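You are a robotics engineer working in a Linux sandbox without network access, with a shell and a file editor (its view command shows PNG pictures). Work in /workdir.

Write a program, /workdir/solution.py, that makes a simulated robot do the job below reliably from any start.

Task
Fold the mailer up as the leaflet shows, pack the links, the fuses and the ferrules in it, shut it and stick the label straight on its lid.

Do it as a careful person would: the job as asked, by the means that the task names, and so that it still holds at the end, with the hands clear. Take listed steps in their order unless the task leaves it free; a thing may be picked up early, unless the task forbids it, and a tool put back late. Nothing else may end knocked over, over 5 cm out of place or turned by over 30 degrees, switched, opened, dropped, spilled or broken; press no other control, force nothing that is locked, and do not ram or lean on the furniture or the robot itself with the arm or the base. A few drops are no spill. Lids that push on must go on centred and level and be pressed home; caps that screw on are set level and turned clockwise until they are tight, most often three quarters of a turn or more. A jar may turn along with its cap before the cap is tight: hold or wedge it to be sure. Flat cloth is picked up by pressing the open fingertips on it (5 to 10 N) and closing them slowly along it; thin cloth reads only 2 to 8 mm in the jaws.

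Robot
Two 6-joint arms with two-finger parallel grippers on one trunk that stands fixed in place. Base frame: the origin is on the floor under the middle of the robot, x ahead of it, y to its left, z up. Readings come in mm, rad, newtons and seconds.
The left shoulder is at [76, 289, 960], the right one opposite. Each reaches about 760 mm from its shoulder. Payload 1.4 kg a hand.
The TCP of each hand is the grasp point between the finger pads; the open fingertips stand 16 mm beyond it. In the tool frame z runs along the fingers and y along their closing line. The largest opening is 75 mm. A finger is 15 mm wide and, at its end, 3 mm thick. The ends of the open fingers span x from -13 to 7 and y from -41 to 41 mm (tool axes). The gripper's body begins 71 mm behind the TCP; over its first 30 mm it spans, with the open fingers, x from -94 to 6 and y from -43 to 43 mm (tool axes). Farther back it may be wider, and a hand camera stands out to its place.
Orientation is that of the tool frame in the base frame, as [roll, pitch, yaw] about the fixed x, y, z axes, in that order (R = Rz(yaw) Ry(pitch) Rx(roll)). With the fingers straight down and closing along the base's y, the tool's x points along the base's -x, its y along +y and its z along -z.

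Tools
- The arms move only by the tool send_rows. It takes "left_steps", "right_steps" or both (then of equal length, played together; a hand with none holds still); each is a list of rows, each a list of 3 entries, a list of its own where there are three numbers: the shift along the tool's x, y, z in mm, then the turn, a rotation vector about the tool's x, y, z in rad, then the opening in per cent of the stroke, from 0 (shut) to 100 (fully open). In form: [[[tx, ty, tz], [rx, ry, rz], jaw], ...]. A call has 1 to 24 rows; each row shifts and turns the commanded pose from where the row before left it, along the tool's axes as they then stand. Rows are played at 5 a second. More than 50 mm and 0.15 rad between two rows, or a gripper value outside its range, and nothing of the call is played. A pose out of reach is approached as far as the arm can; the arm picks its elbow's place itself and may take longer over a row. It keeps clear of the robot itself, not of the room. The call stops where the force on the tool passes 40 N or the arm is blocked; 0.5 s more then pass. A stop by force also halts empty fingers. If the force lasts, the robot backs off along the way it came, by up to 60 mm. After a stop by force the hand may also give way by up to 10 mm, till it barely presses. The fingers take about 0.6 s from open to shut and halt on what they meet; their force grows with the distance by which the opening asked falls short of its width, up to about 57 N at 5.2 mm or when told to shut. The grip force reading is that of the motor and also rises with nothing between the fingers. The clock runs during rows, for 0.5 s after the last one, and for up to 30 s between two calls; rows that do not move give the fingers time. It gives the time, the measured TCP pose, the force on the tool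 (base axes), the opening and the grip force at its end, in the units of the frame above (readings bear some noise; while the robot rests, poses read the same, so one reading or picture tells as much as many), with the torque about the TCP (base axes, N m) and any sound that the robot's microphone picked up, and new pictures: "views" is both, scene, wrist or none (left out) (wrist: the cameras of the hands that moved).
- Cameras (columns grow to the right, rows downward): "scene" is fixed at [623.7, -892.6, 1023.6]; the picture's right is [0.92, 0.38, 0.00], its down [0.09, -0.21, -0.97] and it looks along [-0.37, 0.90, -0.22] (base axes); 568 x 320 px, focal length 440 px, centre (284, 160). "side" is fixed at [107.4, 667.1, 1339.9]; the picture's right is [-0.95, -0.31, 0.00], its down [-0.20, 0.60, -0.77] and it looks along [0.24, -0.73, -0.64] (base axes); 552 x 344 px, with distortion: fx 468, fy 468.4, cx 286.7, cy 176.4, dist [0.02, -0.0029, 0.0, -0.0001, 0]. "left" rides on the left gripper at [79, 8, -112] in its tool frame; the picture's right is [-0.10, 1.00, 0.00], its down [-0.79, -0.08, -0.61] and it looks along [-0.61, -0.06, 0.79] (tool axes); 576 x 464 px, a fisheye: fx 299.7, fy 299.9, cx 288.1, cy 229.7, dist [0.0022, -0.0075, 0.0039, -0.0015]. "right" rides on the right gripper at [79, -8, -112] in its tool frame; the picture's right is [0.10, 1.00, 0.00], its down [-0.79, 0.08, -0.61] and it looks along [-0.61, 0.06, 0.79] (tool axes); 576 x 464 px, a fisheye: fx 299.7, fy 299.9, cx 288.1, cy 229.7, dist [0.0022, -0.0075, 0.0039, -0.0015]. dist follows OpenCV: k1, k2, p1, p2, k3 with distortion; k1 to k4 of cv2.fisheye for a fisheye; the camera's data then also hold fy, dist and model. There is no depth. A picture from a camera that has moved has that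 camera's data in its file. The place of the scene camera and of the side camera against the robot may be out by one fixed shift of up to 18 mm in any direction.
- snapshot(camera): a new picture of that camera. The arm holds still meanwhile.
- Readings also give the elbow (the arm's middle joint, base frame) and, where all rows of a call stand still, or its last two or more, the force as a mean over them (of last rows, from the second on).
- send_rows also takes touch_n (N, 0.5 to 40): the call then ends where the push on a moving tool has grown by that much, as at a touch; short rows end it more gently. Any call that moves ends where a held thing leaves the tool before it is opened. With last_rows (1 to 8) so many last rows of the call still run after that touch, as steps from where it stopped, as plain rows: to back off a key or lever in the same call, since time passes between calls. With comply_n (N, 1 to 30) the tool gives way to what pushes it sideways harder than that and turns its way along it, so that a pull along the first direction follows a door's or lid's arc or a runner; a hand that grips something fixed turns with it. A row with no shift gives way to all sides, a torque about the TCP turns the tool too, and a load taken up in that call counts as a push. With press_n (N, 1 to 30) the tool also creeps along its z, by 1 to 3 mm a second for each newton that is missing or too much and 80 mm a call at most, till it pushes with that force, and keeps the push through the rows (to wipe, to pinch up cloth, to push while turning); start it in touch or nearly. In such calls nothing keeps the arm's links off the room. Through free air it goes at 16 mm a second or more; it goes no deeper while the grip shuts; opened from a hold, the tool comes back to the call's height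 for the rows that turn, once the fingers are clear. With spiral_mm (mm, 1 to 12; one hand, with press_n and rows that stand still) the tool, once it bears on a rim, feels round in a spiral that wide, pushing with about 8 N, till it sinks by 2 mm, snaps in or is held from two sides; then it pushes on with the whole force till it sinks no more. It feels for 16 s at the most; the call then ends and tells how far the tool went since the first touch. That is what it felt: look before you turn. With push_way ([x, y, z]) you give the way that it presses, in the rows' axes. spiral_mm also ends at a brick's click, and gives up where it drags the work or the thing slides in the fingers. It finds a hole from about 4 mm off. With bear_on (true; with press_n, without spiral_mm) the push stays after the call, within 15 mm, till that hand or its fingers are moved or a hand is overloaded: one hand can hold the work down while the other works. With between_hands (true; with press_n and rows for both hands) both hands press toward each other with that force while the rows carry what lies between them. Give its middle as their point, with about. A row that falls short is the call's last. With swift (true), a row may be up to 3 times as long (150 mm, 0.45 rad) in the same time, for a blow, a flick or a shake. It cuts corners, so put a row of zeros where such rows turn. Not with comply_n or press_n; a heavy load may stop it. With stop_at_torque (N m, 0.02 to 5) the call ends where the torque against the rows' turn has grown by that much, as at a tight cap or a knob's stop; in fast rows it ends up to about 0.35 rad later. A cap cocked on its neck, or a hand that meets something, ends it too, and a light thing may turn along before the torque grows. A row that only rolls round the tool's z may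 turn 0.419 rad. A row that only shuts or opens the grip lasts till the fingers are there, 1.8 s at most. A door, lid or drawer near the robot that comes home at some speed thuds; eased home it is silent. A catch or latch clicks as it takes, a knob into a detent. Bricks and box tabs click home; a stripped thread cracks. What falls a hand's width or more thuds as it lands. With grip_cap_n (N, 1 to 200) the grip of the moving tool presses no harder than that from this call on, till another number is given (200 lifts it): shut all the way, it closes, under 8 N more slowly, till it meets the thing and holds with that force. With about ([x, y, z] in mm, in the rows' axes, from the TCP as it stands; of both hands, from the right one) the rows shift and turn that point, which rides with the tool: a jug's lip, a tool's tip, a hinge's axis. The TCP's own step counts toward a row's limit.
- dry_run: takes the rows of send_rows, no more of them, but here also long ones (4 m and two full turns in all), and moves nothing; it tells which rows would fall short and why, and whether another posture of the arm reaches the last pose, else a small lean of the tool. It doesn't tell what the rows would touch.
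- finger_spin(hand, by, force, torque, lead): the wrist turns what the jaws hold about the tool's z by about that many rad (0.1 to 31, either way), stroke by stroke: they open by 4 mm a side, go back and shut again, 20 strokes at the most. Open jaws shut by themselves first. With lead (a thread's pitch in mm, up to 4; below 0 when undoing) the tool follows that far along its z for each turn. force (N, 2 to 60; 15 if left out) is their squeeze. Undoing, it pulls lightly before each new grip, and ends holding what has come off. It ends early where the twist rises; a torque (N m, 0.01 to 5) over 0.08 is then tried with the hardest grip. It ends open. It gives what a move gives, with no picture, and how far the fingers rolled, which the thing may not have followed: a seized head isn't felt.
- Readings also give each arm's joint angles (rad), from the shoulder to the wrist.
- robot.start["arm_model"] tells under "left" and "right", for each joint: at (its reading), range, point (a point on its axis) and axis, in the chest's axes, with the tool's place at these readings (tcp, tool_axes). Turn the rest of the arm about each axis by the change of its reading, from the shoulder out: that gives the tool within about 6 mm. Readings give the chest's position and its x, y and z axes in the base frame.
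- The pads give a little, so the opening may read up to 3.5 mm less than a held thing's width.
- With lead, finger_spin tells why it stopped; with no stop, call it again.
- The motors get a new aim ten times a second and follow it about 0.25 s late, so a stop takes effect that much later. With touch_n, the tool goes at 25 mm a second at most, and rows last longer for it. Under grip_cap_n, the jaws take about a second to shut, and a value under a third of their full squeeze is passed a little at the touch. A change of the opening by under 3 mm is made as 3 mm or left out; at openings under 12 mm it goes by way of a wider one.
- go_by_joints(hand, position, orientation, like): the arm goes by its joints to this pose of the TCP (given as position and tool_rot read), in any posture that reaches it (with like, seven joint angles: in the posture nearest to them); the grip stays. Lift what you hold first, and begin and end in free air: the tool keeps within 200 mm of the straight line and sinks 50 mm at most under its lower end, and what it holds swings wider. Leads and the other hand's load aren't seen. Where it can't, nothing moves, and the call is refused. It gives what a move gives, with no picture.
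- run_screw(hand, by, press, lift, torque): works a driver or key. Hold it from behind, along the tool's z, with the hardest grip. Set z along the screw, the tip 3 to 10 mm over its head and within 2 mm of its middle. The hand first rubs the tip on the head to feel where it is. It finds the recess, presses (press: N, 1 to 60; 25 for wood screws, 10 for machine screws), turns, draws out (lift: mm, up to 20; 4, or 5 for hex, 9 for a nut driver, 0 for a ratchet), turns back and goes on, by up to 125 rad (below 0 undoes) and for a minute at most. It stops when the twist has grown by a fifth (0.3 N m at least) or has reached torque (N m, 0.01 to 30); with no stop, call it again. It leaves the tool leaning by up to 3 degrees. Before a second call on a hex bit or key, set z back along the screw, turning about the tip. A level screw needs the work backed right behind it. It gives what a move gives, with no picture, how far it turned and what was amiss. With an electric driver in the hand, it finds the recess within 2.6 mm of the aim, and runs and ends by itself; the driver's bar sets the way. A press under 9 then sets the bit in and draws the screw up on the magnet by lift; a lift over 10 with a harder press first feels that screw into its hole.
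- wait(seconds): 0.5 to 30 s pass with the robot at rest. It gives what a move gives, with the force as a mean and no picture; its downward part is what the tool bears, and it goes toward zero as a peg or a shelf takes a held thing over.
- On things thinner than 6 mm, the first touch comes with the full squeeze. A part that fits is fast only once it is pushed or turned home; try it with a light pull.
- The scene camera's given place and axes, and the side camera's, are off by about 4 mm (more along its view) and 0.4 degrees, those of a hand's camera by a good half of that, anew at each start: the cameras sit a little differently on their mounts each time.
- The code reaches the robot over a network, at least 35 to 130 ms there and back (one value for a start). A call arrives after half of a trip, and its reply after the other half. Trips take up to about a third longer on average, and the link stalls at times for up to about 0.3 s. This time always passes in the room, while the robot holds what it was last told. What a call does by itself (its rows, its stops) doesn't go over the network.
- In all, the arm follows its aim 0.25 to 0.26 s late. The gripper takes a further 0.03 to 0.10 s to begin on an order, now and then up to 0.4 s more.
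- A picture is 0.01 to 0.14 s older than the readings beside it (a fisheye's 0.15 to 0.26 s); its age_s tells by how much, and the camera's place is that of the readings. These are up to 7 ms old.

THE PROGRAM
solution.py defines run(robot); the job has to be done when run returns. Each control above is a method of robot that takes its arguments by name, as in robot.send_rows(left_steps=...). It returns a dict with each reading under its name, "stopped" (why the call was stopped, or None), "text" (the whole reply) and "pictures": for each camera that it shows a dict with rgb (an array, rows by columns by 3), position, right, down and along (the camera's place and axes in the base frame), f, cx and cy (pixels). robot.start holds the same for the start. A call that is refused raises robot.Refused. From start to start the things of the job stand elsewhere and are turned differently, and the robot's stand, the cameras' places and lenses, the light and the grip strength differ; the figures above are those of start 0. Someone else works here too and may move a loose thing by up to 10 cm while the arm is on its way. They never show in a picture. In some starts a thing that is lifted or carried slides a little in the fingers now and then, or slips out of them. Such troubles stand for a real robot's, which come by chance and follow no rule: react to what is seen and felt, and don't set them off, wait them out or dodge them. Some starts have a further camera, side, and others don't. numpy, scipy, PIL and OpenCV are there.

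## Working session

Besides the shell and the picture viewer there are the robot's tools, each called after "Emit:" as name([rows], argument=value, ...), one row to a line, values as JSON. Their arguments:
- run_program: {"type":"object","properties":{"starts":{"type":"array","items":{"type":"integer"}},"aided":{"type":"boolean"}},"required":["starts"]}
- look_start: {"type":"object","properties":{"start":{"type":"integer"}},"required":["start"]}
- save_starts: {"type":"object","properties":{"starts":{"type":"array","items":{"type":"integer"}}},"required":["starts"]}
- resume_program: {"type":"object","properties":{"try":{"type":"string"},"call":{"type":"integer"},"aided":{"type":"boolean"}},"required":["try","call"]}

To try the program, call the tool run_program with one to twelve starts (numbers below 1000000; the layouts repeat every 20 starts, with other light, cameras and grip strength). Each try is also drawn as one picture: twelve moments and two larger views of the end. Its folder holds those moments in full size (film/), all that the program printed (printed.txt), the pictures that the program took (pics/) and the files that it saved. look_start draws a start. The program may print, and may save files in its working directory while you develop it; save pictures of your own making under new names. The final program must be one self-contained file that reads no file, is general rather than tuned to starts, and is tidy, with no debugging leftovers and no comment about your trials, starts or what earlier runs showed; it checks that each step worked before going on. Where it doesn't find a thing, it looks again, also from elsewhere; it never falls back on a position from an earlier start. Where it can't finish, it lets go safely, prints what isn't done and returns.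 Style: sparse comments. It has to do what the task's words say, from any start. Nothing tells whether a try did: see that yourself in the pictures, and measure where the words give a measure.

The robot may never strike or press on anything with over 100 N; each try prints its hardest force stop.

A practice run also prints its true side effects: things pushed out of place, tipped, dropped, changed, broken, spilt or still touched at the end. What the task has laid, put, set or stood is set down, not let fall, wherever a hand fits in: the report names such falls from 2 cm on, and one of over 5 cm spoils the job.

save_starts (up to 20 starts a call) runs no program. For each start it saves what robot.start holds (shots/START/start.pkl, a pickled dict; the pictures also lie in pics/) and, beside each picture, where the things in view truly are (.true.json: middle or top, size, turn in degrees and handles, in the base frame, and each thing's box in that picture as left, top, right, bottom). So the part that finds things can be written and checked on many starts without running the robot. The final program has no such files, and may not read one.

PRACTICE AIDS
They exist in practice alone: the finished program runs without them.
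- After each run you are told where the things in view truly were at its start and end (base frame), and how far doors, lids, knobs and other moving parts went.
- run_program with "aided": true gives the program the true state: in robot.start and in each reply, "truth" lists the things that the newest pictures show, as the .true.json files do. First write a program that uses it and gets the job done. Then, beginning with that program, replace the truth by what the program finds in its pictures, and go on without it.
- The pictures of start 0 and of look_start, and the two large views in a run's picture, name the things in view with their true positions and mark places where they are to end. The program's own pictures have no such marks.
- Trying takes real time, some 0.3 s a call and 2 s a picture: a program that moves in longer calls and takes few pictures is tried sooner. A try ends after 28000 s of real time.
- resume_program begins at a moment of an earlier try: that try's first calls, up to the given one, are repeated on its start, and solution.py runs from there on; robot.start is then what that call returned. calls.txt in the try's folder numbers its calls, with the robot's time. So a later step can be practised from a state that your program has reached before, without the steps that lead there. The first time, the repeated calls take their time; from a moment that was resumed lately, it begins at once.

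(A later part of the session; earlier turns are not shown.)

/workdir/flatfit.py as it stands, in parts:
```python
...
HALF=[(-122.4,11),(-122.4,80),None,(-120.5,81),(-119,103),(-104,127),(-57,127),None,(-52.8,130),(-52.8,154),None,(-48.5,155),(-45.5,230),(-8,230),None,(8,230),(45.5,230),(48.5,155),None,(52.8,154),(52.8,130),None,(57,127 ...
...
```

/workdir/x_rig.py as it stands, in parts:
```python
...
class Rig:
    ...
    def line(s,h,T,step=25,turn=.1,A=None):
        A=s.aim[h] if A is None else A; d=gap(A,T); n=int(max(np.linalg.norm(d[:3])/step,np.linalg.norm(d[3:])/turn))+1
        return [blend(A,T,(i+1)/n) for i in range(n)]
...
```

```bash
cd /workdir && ls && cat x_rig.py && cat e1.py && cat build.py
```

```text
build.py
calib1.pkl
calib1.py
calib2.py
calib3.py
e1.py
flatfit.py
geo.py
mont.py
pics
runs
shots
solution.py
src
start0
v
x_calib.py
x_rig.py

import pickle, time
np.set_printoptions(precision=1,suppress=True,linewidth=170)
CAL={(5, 'left'): [-0.0316, 0.0394, -0.0487, 0.0764, -0.0246, 0.0254], (5, 'right'): [-0.0056, -0.0014, 0.015, -0.0087, 0.0009, 0.0071], (16, 'left'): [0.0022, 0.0198, -0.0296, 0.0491, 0.0488, -0.0018], (16, 'right'): [-0.0058, -0.0256, 0.0434, -0.0517, -0.0282, -0.0335]}
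FRICTION=np.array([3,12,7,5,7,5.5])*1e-3
KP=np.array([80,80,80,10,10,10.])
LOG=open('log.txt','w')
def log(*a): print(*a,file=LOG,flush=True)
def rd(r,h): return pose(r[h+'_position'],Rotation.from_euler('xyz',r[h+'_tool_rot']).as_matrix())
D=math.radians
def tipped(p,z,x,at=(0,0,TIP)):
    R=axes(z,x); return pose(np.asarray(p,float)-R@at,R)
def lean(az,t):
    "finger direction of a hand whose body leans by t degrees toward azimuth az"
    return np.array([-math.sin(D(t))*math.cos(D(az)),-math.sin(D(t))*math.sin(D(az)),-math.cos(D(t))])
def way(az): return np.array([math.cos(D(az)),math.sin(D(az)),0])
def both(az1,t1,az2,t2):
    "lean by two tilts at once"
    return -unit(UP+way(az1)*math.tan(D(t1))+way(az2)*math.tan(D(t2)))
def low(p,z,x):
    "closed tips: their lowest corner at p"
    R=axes(z,x); return tipped(p,z,x,(5*np.clip(-R[2,0]*4,-1,1),0,TIP))
class Rig:
    def __init__(s,robot,start,state=None):
        s.robot=robot; s.off={h:np.array(CAL[start,h]) for h in HANDS}; s.r=robot.start
        s.cmd={h:rd(s.r,h) for h in HANDS}; s.jaw={h:75. for h in HANDS}; s.ff={h:np.zeros(6) for h in HANDS}
        s.aim={h:s.tool(h) for h in HANDS}; s.n=0; s.force={h:np.zeros(3) for h in HANDS}; s.states={}; s.things={}
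        if state: s.__dict__.update(pickle.loads(state))
        s.note()
    def note(s):
        for t in s.r.get('truth',[]): s.things[t['name']]=t
        m=s.things['mailer']; s.M=flat(*m['centre'][:2],721.4,D(m['yaw']+90))
        s.states[s.n]=pickle.dumps({k:getattr(s,k) for k in ('cmd','jaw','ff','aim','force','n','things')}); pickle.dump(s.states,open('states.pkl','wb'))
    def q(s,h): return inverse(h,rd(s.r,h))[0]
    def tool(s,h): return forward(h,s.q(h)+s.off[h])
    def line(s,h,T,step=25,turn=.1,A=None):
        A=s.aim[h] if A is None else A; d=gap(A,T); n=int(max(np.linalg.norm(d[:3])/step,np.linalg.norm(d[3:])/turn))+1
        return [blend(A,T,(i+1)/n) for i in range(n)]
    def swing(s,h,T,step=35,turn=.1):
        q0=inverse(h,s.aim[h])[0]; q1=inverse(h,T)[0]; d=gap(s.aim[h],T)
        n=int(max(np.linalg.norm(d[:3])/step,np.linalg.norm(d[3:])/turn,abs(q1-q0).max()/turn))+1
        return [forward(h,q0+(q1-q0)*(i+1)/n) for i in range(n)]
    def via(s,h,*Ts,step=25,turn=.1):
        P=[]
        for T in Ts: P+=s.line(h,T,step,turn,P[-1] if P else None)
        return P
    def play(s,paths,jaw={},tag='',force={},ramp=3,**kw):
        n=max(len(p) for p in paths.values()); rows={}
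        for h,P in paths.items():
            s.jaw[h]=jaw.get(h,s.jaw[h]); rows[h]=[]; last=s.q(h)*0+inverse(h,s.aim[h])[0]
            F0=s.force[h]; F1=s.force[h]=s.M[:3,:3]@np.array(force.get(h,(0,0,0)),float)
            for i,T in enumerate(P+[P[-1]]*(n-len(P))):
                q,m=inverse(h,T)
                if m<0: log('LIMIT',h,tag,q,m)
                s.ff[h]=np.clip(s.ff[h]+4*(q-last),-FRICTION,FRICTION); last=q
                _,PP,AA=chain(h,q); dq=np.cross(AA,apply(T,(0,0,TIP))-PP)@(F0+(F1-F0)*min(1,(i+1)/min(n,ramp)))/1000/KP
                C=forward(h,q-s.off[h]+s.ff[h]+dq); E=inv(s.cmd[h])@C
                k=int(max(np.linalg.norm(E[:3,3])/49,np.linalg.norm(rotvec(E[:3,:3]))/.148))+1
                assert k==1,(h,tag,E)
                rows[h].append([list(E[:3,3]),list(rotvec(E[:3,:3])),s.jaw[h]/.75]); s.cmd[h]=C
            s.aim[h]=P[-1]
        for i in range(0,n,24):
            s.r=s.robot.send_rows(**{h+'_steps':rows[h][i:i+24] for h in paths},**{k:v for k,v in kw.items() if k!='views' or i+24>=n}); s.n+=1
            if s.r['stopped'] or 'out of reach' in s.r['text']:
                s.note(); s.report(paths,tag); raise SystemExit('short')
        s.note(); s.report(paths,tag)
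    def report(s,hands,tag):
        Mi=inv(s.M); txt=f'{s.n} {tag}'
        for h in hands:
            txt+=f" {h[0]} tip {apply(Mi@s.tool(h),(0,0,TIP))} err {Mi[:3,:3]@gap(s.aim[h],s.tool(h))[:3]} F {np.array(s.r[h+'_force'])} w {s.r[h+'_gripper_width']}"
        extra=[l for l in s.r['text'].split('\n') if not l.startswith(('left_','right_','left joints','right joints','clock','chest'))]
        m=s.things['mailer']
        log(txt,s.r['stopped'] or '',*extra); log('      ',m['centre'],m['yaw'],m['tilt'],{t['name'][7:].replace('left ','L').replace('right ','R').replace(' wall',''):round(t['now']) for t in s.r['truth'] if 'now' in t and abs(t['now'])>.6})
    def snap(s,cam):
        s.r={**s.r,**s.robot.snapshot(camera=cam)}; s.n+=1; s.note(); s.report([],'snap '+cam)
def run(robot):
    g=Rig(robot,5,STATE); M=g.M; L,R=HANDS
    hold=lambda z,u=5: M@low((u,-35,z),lean(-90,35),way(-90))
    Z=both(90,30,180,10)
    at=lambda u,z: M@low((u,35,z),Z,np.cross(Z,way(0))*-1)
    g.play({R:g.via(R,hold(0),step=4),L:g.via(L,at(-128,0),step=3)},tag='down')
    g.play({R:[hold(1)]*3,L:[at(-128,0)]*3},force={R:(0,0,-6)},tag='press',views='wrist')
    g.play({R:g.via(R,hold(1,-4),step=2)},force={R:(-4,0,-6)},tag='drag',views='wrist')
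    g.play({R:[hold(1,-4)]*3,L:[at(-128,0)]*3},force={R:(-3,0,-12),L:(4,0,0)},tag='load',views='wrist')
    M=g.M; du=0
    arc=lambda a,r=71,dz=-3: at(-51.5-r*math.cos(D(a))-2,r*math.sin(D(a))+dz)
    g.play({L:[arc(a,dz=0) for a in np.linspace(0,20,10)]},force={L:(4,0,1)},tag='20',views='wrist')
    if g.things['mailer front wall']['now']<5: return
    g.play({L:[arc(a) for a in np.linspace(24,60,8)]},force={L:(2,0,.5)},tag='60',views='wrist')
    g.play({L:g.via(L,at(-75,55),at(-54,45),step=5)},force={L:(1,0,0)},tag='90',views='both')
    g.play({L:g.via(L,at(-115,45),step=10)},tag='off',views='both')
    g.play({L:g.via(L,at(-35,45),step=10)},force={L:(1,0,0)},tag='110',views='both')
    g.play({L:g.via(L,at(-115,45),step=10)},tag='off',views='both')
    robot.wait(seconds=20); g.n+=1; g.snap(L)
    g.play({L:g.via(L,at(-22,45),step=10)},force={L:(1,0,0)},tag='125',views='both')
    g.play({L:g.via(L,at(-115,45),step=10)},tag='off',views='both')
    robot.wait(seconds=20); g.n+=1; g.snap(L)
import sys, pickle
# build.py experiment.py [run call]
src=open('src/a_math.py').read()+open('x_rig.py').read()
st=None
if len(sys.argv)>2: st=pickle.load(open(f'runs/{sys.argv[2]}/states.pkl','rb'))[int(sys.argv[3])]
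open('solution.py','w').write(src+f'\nSTATE={st!r}\n'+open(sys.argv[1]).read())
```

```bash
cd /workdir && cat src/a_math.py && cat geo.py && cat flatfit.py && cat mont.py && ls runs runs/012_start5 runs/012_start5/pics
```

```text
import math

import cv2
import numpy as np
from scipy.ndimage import map_coordinates
from scipy.spatial.transform import Rotation

HANDS = ('left', 'right')
UP = np.array([0.0, 0.0, 1.0])
TIP = 16.0


# ---------------------------------------------------------------- geometry

def unit(v):
    v = np.asarray(v, float)
    return v / np.linalg.norm(v)


def rot(v):
    return cv2.Rodrigues(np.asarray(v, float))[0]


def rotvec(R):
    return Rotation.from_matrix(R).as_rotvec()


def pose(p=(0, 0, 0), R=None):
    T = np.eye(4)
    T[:3, 3] = p
    if R is not None:
        T[:3, :3] = R
    return T


def inv(T):
    return pose(-T[:3, :3].T @ T[:3, 3], T[:3, :3].T)


def apply(T, P):
    return np.asarray(P, float) @ T[:3, :3].T + T[:3, 3]


def screw(point, axis, angle):
    R = rot(np.asarray(axis, float) * angle)
    return pose(point - R @ point, R)


def twist(x):
    return pose(x[:3], rot(x[3:6]))


def gap(A, B):
    return np.r_[B[:3, 3] - A[:3, 3], rotvec(B[:3, :3] @ A[:3, :3].T)]


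def blend(A, B, s):
    d = gap(A, B) * s
    return pose(A[:3, 3] + d[:3], rot(d[3:]) @ A[:3, :3])


def axes(z, x):
    z = unit(z)
    x = unit(x - z * np.dot(x, z))
    return np.c_[x, np.cross(z, x), z]


def flat(x, y, z, yaw):
    return pose((x, y, z), rot(UP * yaw))


def yaw_of(T):
    return math.atan2(T[1, 0], T[0, 0])


def wrap(a):
    return (a + math.pi) % (2 * math.pi) - math.pi


# -------------------------------------------------------------- kinematics

SIDE = {'left': 1, 'right': -1}
JOINT_AT = np.array([[60, 0, 919.1], [80, 0, 960], [80, 0, 1224], [325, 0, 1284], [399, 0, 1323.5], [434.3, 0, 1284]])
JOINT_ZERO = np.array([0, 0, math.pi / 2, 0, math.pi / 2, 0])
JOINT_LOW = np.array([-2.583, -1.535, 0.035, -1.535, 0.035, -2.059])
JOINT_HIGH = np.array([3.019, 2.059, 3.054, 1.535, 3.106, 2.059])
TOOL_ZERO = pose((565.3, 0, 1240), axes((1, 0, 0), (0, 0, -1)))
UPPER, FORE, FORE_TILT = 264.0, math.hypot(245, 60), math.atan2(60, 245)


def chain(hand, q):
    """The tool's pose, and each joint's point and axis, at joint angles q."""
    s = SIDE[hand]
    ways = np.array([[0, 0, -s], [0, 1, 0], [0, 1, 0], [0, 1, 0], [0, 0, s], [-s, 0, 0]], float)
    T = pose((0, 300 * s, 0))
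    points, turned = [], []
    for at, way, angle in zip(JOINT_AT, ways, q - JOINT_ZERO):
        points.append(apply(T, at))
        turned.append(T[:3, :3] @ way)
        T = T @ screw(at, way, angle)
    return T @ TOOL_ZERO, np.array(points), np.array(turned)


def forward(hand, q):
    return chain(hand, q)[0]


def inverse(hand, T):
    """Elbow-up joint angles for a tool pose, and their least margin to a limit (negative: out of reach)."""
    s = SIDE[hand]
    w = apply(T, (-44, 0, -166.3)) - (60, 300 * s, 960)
    heading = math.atan2(w[1], w[0])
    R = rot(-UP * heading) @ T[:3, :3]
    z = R[:, 2]
    pitch = math.atan2(-z[2], z[0])
    pitch += 2 * math.pi * (pitch < -2)
    swing = math.asin(np.clip(z[1], -1, 1))
    x = rot(-UP * swing) @ rot((0, -pitch, 0)) @ R[:, 0]
    roll = math.atan2(x[1], -x[2])
    r = math.hypot(w[0], w[1]) - 20 - 74 * math.cos(pitch)
    h = w[2] + 74 * math.sin(pitch)
    c = (r * r + h * h - UPPER ** 2 - FORE ** 2) / (2 * UPPER * FORE)
    bend = math.acos(np.clip(c, -1, 1))
    lean = math.atan2(r, h) - math.atan2(FORE * math.sin(bend), UPPER + FORE * math.cos(bend))
    elbow = bend + FORE_TILT
    q = np.array([-s * heading, lean, elbow, pitch - lean - elbow + math.pi / 2, math.pi / 2 + s * swing, -s * roll])
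    margin = min((q - JOINT_LOW).min(), (JOINT_HIGH - q).min(), (0.97 - c) * 2)
    return q, margin
import numpy as np, cv2, json, pickle
from scipy.spatial.transform import Rotation as Rot
def loadpic(f):
    c=json.load(open(f[:-4]+'.json')); c['rgb']=cv2.imread(f)[:,:,::-1].copy(); return c
def camT(c):
    T=np.eye(4); U,_,Vt=np.linalg.svd(np.c_[c['right'],c['down'],c['along']]); T[:3,:3]=U@Vt; T[:3,3]=c['position']; return T
def proj(c,P):
    x,y,z=P[...,0],P[...,1],P[...,2]
    if c.get('model')=='fisheye':
        r=np.hypot(x,y)+1e-9; t=np.arctan2(r,z); k=c['dist']; t2=t*t
        s=t*(1+t2*(k[0]+t2*(k[1]+t2*(k[2]+t2*k[3]))))/r
        a,b=x*s,y*s
    else:
        z=np.maximum(z,1e-3); a,b=x/z,y/z
        if 'dist' in c:
            k=c['dist']; r2=np.minimum(a*a+b*b,2); s=1+r2*(k[0]+r2*(k[1]+r2*k[4]))
            a,b=a*s+2*k[2]*a*b+k[3]*(r2+2*a*a), b*s+k[2]*(r2+2*b*b)+2*k[3]*a*b
    return np.stack([c['cx']+c['f']*a,c['cy']+c.get('fy',c['f'])*b],-1)
def ap(T,P): return P@T[:3,:3].T+T[:3,3]
def Tz(x,y,z,yaw):
    T=np.eye(4); T[:3,:3]=Rot.from_euler('z',yaw).as_matrix(); T[:3,3]=x,y,z; return T
def rect(c,Tcm,s=2,u=(-160,300),v=(-260,260),z=0):
    U,V=np.meshgrid(np.arange(u[1],u[0],-1/s),np.arange(v[1],v[0],-1/s),indexing='ij')
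    px=proj(c,ap(Tcm,np.stack([U,V,U*0+z],-1))).astype(np.float32)
    return cv2.remap(c['rgb'],px[...,0],px[...,1],cv2.INTER_CUBIC)
from geo import *
from scipy.ndimage import map_coordinates
HALF=[(-122.4,11),(-122.4,80),None,(-120.5,81),(-119,103),(-104,127),(-57,127),None,(-52.8,130),(-52.8,154),None,(-48.5,155),(-45.5,230),(-8,230),None,(8,230),(45.5,230),(48.5,155),None,(52.8,154),(52.8,130),None,(57,127),(104,127),(119,103),None,(131,95),(142,111),(155,124),(167,134),(194,134),(216,73),None,(224,68),(268,66.5),(281,61),(287,47),(287,0)]
def outline(step=4):
    P=[];N=[]
    for a,b in zip(HALF,HALF[1:]):
        if a is None or b is None: continue
        a=np.array(a,float);b=np.array(b,float);L=np.linalg.norm(b-a);n=int(L//step)
        for i in range(n):
            p=a+(b-a)*(i+.5)/n; d=(b-a)/L; nn=np.array([-d[1],d[0]])
            for s in (1,-1): P.append([p[0],s*p[1],0]);N.append([nn[0],s*nn[1],0])
    return np.array(P),np.array(N)
def chroma(rgb):
    f=cv2.GaussianBlur(rgb.astype(np.float32),(0,0),0.7)
    return (f[...,0]-f[...,2])/(f.sum(2)+30), f.mean(2)
def dT(x):
    T=np.eye(4);T[:3,:3]=Rot.from_rotvec(x[3:]).as_matrix();T[:3,3]=x[:3];return T
def fit(c,T,th=2.8):
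    P0,N=outline(); ch,lum=chroma(c['rgb'])
    for R in (30,25,20,14,10,6,4,3,3,2,2):
        cam=np.linalg.inv(T)[:3,3]; P=P0.copy(); P[((cam-P)*N).sum(1)>0,2]=-th
        X=ap(T,P); p=proj(c,X); t=proj(c,ap(T,P+np.cross(N,[0,0,1])*.5))-p; n=np.c_[-t[:,1],t[:,0]]; n/=np.linalg.norm(n,axis=1)[:,None]
        n*=np.sign(((proj(c,ap(T,P+N*.5))-p)*n).sum(1))[:,None]
        s=np.arange(-R-2,R+2.1,.5); q=p[:,None]+s[None,:,None]*n[:,None]
        a=map_coordinates(ch,[q[...,1],q[...,0]],order=1); l=map_coordinates(lum,[q[...,1],q[...,0]],order=1)
        g=(a[:,:-4]-a[:,4:])*(np.minimum(l[:,:-4],l[:,4:])>70); k=g[:,1:-1].argmax(1)+1; i=np.arange(len(k))
        d=s[k+2]+.5*np.clip(.5*(g[i,k-1]-g[i,k+1])/(g[i,k-1]-2*g[i,k]+g[i,k+1]-1e-9),-1,1)
        ok=(g[i,k]>.05)&(p>3).all(1)&(p[:,0]<c['rgb'].shape[1]-3)&(p[:,1]<c['rgb'].shape[0]-3)
        J=np.stack([((proj(c,ap(dT(e),X))-p)*n).sum(1)/e.sum() for e in np.diag([.01]*3+[1e-4]*3)],1)
        x=np.zeros(6)
        for _ in range(6):
            w=ok/(1+((d-J@x)/(R/4))**2)
            x=np.linalg.solve(J.T@(J*w[:,None])+np.diag([R*.02]*3+[R*30]*3),J.T@(w*d))
        T=dT(x)@T
    return T,ok.sum(),np.median(abs(d[ok]))
def truthT(s):
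    th={}
    for c in ['scene','left','right','side']:
        for x in json.load(open(f'shots/{s}/pics/000_{c}.true.json'))['things']: th[x['name']]=x
    m=th['mailer']; return Tz(*m['centre'][:2],722.8,np.radians(m['yaw']+90))
if __name__=='__main__':
    L=[(s,f'shots/{s}/pics/000_left.png') for s in range(20) if s!=7]+[(0,f'runs/002_start0/pics/{k:03d}_left.png') for k in (7,9,10,11)]
    acc=0;W=0
    for s,f in L:
        c=loadpic(f); Tm=truthT(s); T,n,e=fit(c,np.linalg.inv(camT(c))@Tm)
        Tc=Tm@np.linalg.inv(T); E=Tc@np.linalg.inv(camT(c))
        tip=np.array([0,0,137.]); 
        print(s,n,round(e,2),(Tc[:3,3]-c['position']).round(1),np.degrees(Rot.from_matrix(E[:3,:3]).as_rotvec()).round(1),'tcp',(ap(Tc,tip)-ap(camT(c),tip)).round(1))
        if e<.6:
            im=rect(c,T,3,(-135,295),(-240,240)).astype(float); w=(im.mean(2,keepdims=True)>85)*(5 if 'runs' in f else 1)
            acc=acc+im*w+(im*w)[:,::-1];W=W+w+w[:,::-1]
    im=(acc/np.maximum(W,1)).astype(np.uint8)[:,:780].copy()
    for u in range(-120,295,20): cv2.putText(im,str(u),(0,(295-u)*3+4),0,.35,(255,0,0)); 
    for v in range(0,240,20): cv2.putText(im,str(v),((240-v)*3-8,10),0,.35,(255,0,0))
    for u in range(-130,295,10):
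        for v in range(0,240,10): im[(295-u)*3,(240-v)*3]=(0,0,255)
    for p in HALF:
        if p: cv2.circle(im,(int((240-p[1])*3),int((295-p[0])*3)),1,(255,0,0),-1)
    cv2.imwrite('v/a.png',im[:,:,::-1])
import sys, cv2, numpy as np
# usage: mont.py out cols scale [crop x0,y0,x1,y1|-] [rot] files...
out, cols, sc, crop, rot = sys.argv[1], int(sys.argv[2]), float(sys.argv[3]), sys.argv[4], int(sys.argv[5])
ims=[]
for f in sys.argv[6:]:
    im=cv2.imread(f)
    if crop!='-':
        x0,y0,x1,y1=map(int,crop.split(',')); im=im[y0:y1,x0:x1]
    if rot: im=im[::-1,::-1]
    im=cv2.resize(im,None,fx=sc,fy=sc,interpolation=cv2.INTER_CUBIC if sc>1 else cv2.INTER_AREA)
    cv2.putText(im,f.split('/')[-1][:-4],(3,12),0,0.4,(0,255,255),1)
    ims.append(im)
h=max(i.shape[0] for i in ims); w=max(i.shape[1] for i in ims)
ims=[np.pad(i,((0,h-i.shape[0]),(0,w-i.shape[1]),(0,0))) for i in ims]
while len(ims)%cols: ims.append(np.zeros_like(ims[0]))
cv2.imwrite(out,np.vstack([np.hstack(ims[i:i+cols]) for i in range(0,len(ims),cols)]))
runs:
002_start0
003_start16
003_start3
003_start5
004_start5
005_start5
006_start5
007_start5
008_start5
009_start5
010_start5
011_start5
012_start5

runs/012_start5:
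calls.txt
film
film.png
log.txt
pics
printed.txt
solution.py
states.pkl

runs/012_start5/pics:
010_left.json
010_left.png
010_right.json
010_right.png
013_left.json
013_left.png
013_right.json
013_right.png
014_right.json
014_right.png
015_left.json
015_left.png
015_right.json
015_right.png
017_left.json
017_left.png
```

```bash
cd /workdir && cat runs/012_start5/log.txt; python3 mont.py v/a.png 3 1 - 0 runs/012_start5/pics/013_left.png runs/012_start5/pics/015_left.png runs/012_start5/pics/017_left.png runs/012_start5/pics/013_right.png runs/012_start5/pics/014_right.png runs/012_start5/pics/015_right.png
```

```text
8 down r tip [  3.1 -30.7   4.2] err [-1.9  0.2  1.4] F [-1.3 -0.8  3.4] w 0.0 l tip [-130.2   36.2    3.5] err [-2.1  5.4  1.1] F [-2.1  2.3 10.8] w 0.0 
       [378.0, 18.0, 722.0] -82.0 0 {}
9 press r tip [  2.4 -31.7   3.4] err [-2.5 -0.8 -0.4] F [-0.4 -1.6  5.8] w 0.0 l tip [-130.2   36.2    3.5] err [-2.1  5.4  1.1] F [-2.   4.  10.9] w 0.0 
       [378.0, 18.0, 721.0] -82.0 0 {}
10 drag r tip [ -3.2 -31.9   3.3] err [-3.7 -1.4 -0.6] F [5.2 0.3 5.4] w 0.0 
       [374.0, 17.0, 721.0] -83.0 0 {}
11 load r tip [ -3.3 -32.9   2.1] err [-3.8 -2.3 -1.6] F [ 4.2  1.8 11. ] w 0.0 l tip [-123.4   35.9    3.4] err [0.9 6.7 1. ] F [-7.2  5.4  9.5] w 0.0 
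       [374.0, 17.0, 721.0] -83.0 0 {}
12 20 l tip [-97.3  19.4  40.7] err [ 22.5 -10.9  13.3] F [-0.2 -1.  -2.1] w 0.0 
       [375.0, 17.0, 721.0] -83.0 0 {}
```

View /workdir/v/a.png

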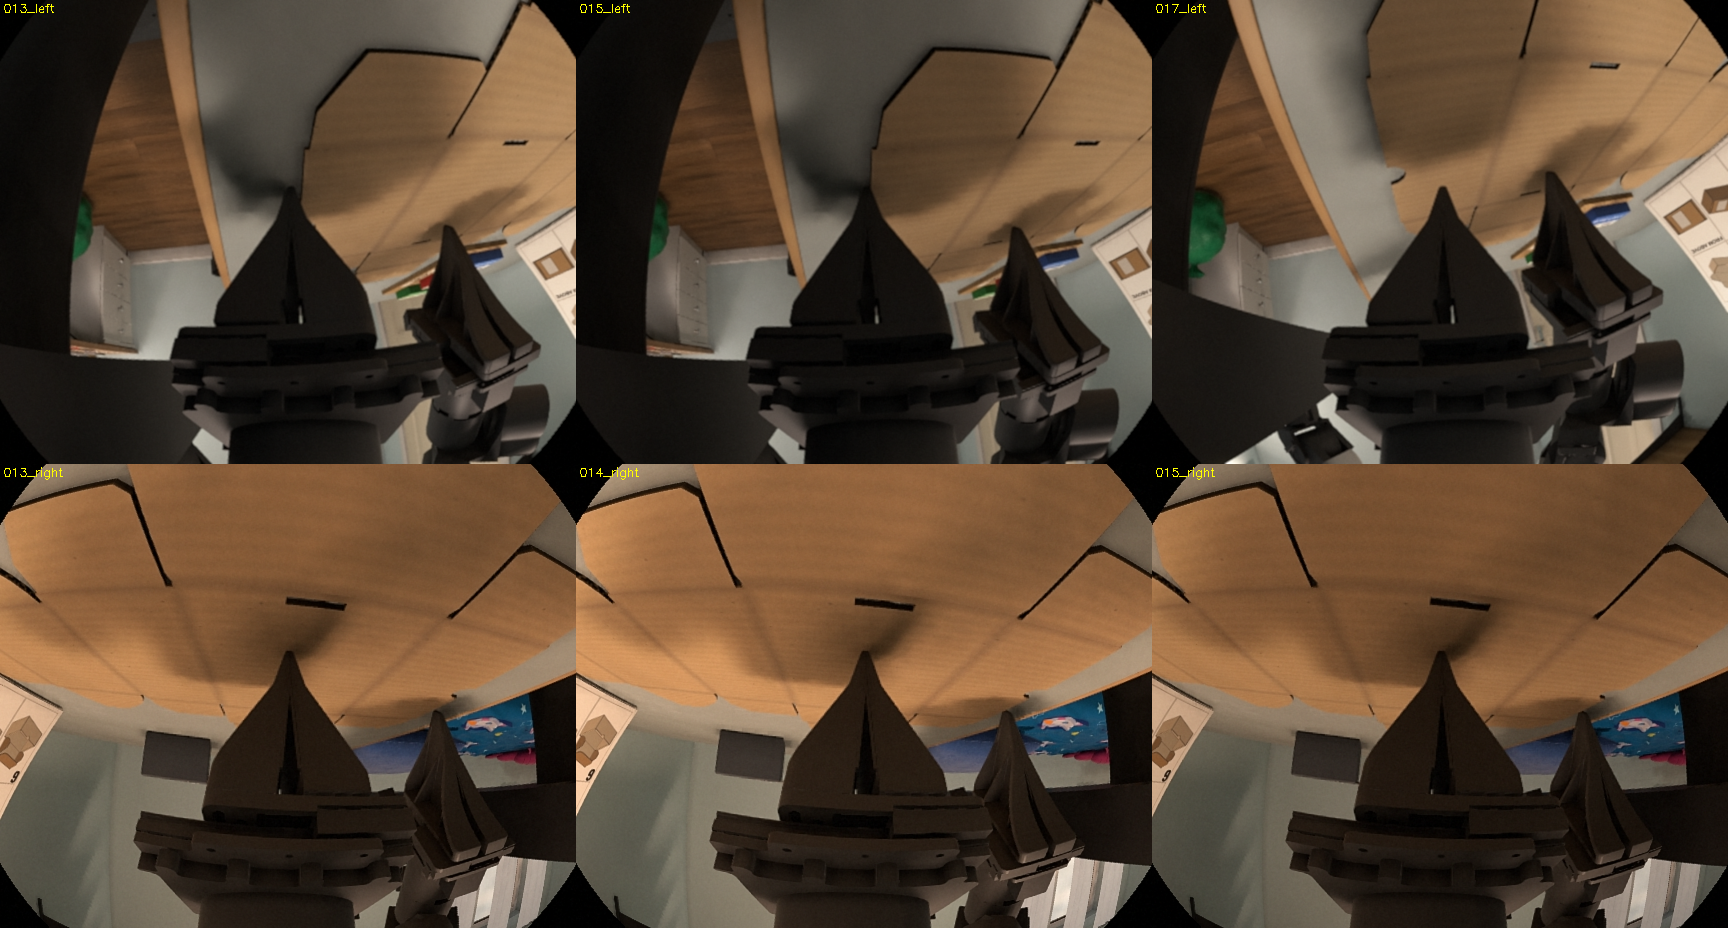

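```bash
cd /workdir && python3 mont.py v/b.png 2 1.5 - 0 start0/pics/000_scene.png start0/pics/000_side.png start0/pics/000_left.png start0/pics/000_right.png
```

```text
(no output)
```

View /workdir/v/b.png

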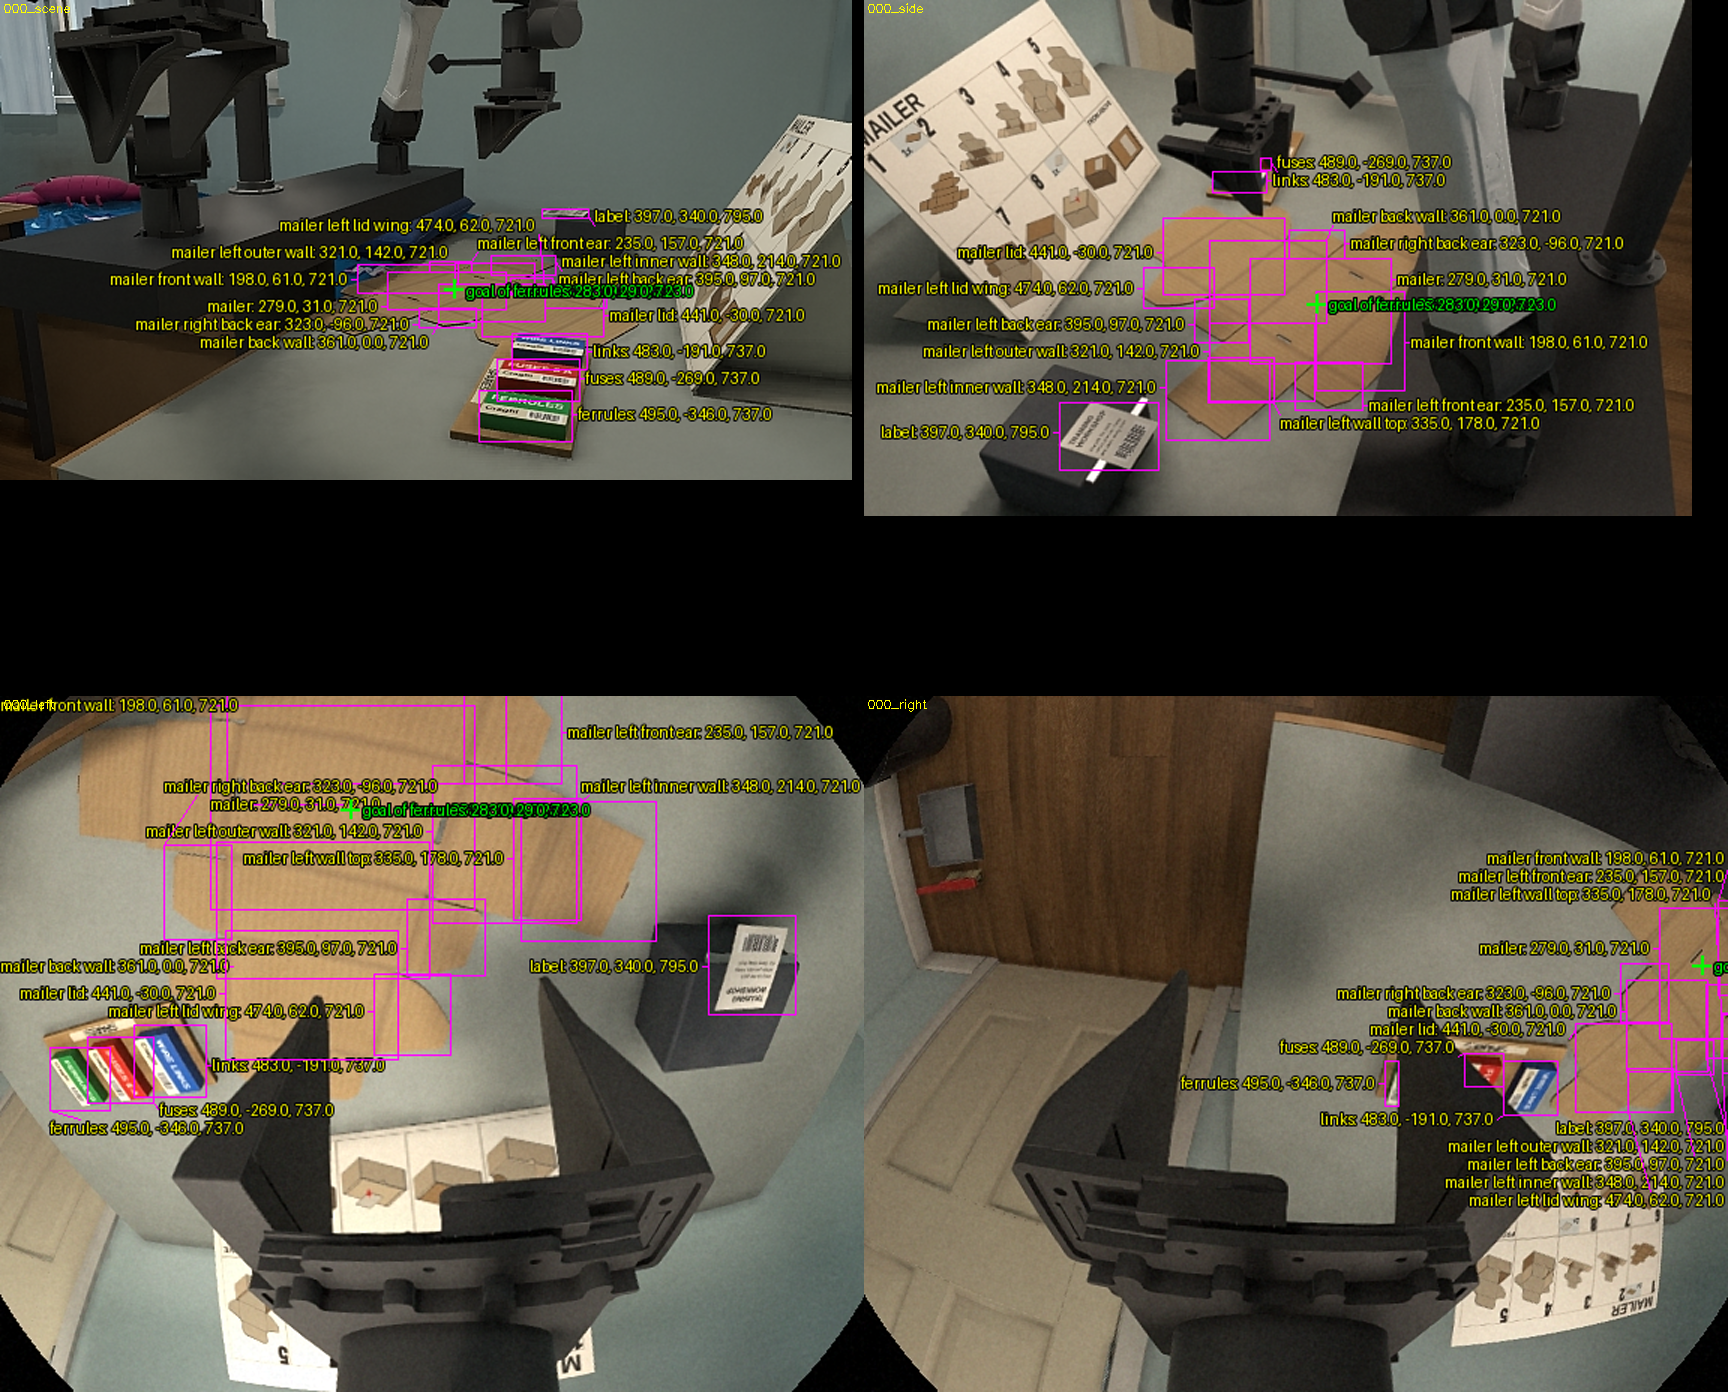

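```bash
cd /workdir && cat > layouts.py <<'E'
import json,glob,numpy as np,cv2
from flatfit import HALF
def things(s):
    th={}
    for f in glob.glob(f'shots/{s}/pics/*.true.json'):
        for x in json.load(open(f))['things']: th[x['name']]=x
    return th
if __name__=='__main__':
    print({k:{a:b for a,b in v.items() if a!='box'} for k,v in things(0).items() if not k.startswith('mailer ') })
    ims=[]
    for s in range(20):
        th=things(s); im=np.full((300,420,3),255,np.uint8); px=lambda P:np.int32(np.c_[210-P[:,1]*.38,300-P[:,0]*.38])
        def poly(P,c,yaw,col):
            a=np.radians(yaw); R=np.array([[np.cos(a),-np.sin(a)],[np.sin(a),np.cos(a)]]); cv2.polylines(im,[px(np.array(P,float)@R.T+c[:2])],True,col,1,cv2.LINE_AA)
        H=[p for p in HALF if p]; m=th['mailer']; poly(H+[(u,-v) for u,v in H[::-1]],m['centre'],m['yaw']+90,(0,100,200))
        for k,t in th.items():
            if k.startswith('mailer') or 'size' not in t or 'centre' not in t: continue
            a,b=t['size'][0]/2,t['size'][1]/2; poly([(a,b),(-a,b),(-a,-b),(a,-b)],t['centre'],t.get('yaw',0),(0,0,0))
        cv2.line(im,(0,int(300-172*.38)),(420,int(300-172*.38)),(200,200,200))
        for y in (300,-300): cv2.circle(im,tuple(px(np.array([[60,y]]))[0].tolist()),int(495*.38),(200,255,200))
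        cv2.putText(im,str(s),(4,16),0,.6,(0,0,255)); cv2.rectangle(im,(0,0),(419,299),(0,0,0)); ims.append(im)
    cv2.imwrite('v/a.png',np.vstack([np.hstack(ims[i:i+4]) for i in range(0,20,4)]))
E
python3 layouts.py
```

```text
{'mailer': {'name': 'mailer', 'centre': [279.0, 31.0, 721.0], 'size': [166.0, 103.0, 3.0], 'yaw': -111.0, 'tilt': 0, 'foot_top_z': [720.0, 723.0]}, 'links': {'name': 'links', 'centre': [483.0, -191.0, 737.0], 'size': [76.0, 46.0, 16.0], 'yaw': 5.0, 'tilt': 0, 'foot_top_z': [729.0, 745.0]}, 'fuses': {'name': 'fuses', 'centre': [489.0, -269.0, 737.0], 'size': [76.0, 46.0, 16.0], 'yaw': 5.0, 'tilt': 0, 'foot_top_z': [729.0, 745.0]}, 'ferrules': {'name': 'ferrules', 'centre': [495.0, -346.0, 737.0], 'size': [76.0, 46.0, 16.0], 'yaw': 5.0, 'tilt': 0, 'foot_top_z': [729.0, 745.0]}, 'label': {'name': 'label', 'centre': [397.0, 340.0, 795.0], 'size': [55.0, 75.0, 0.0], 'yaw': -91.0, 'tilt': 0, 'foot_top_z': [795.0, 796.0]}}
```

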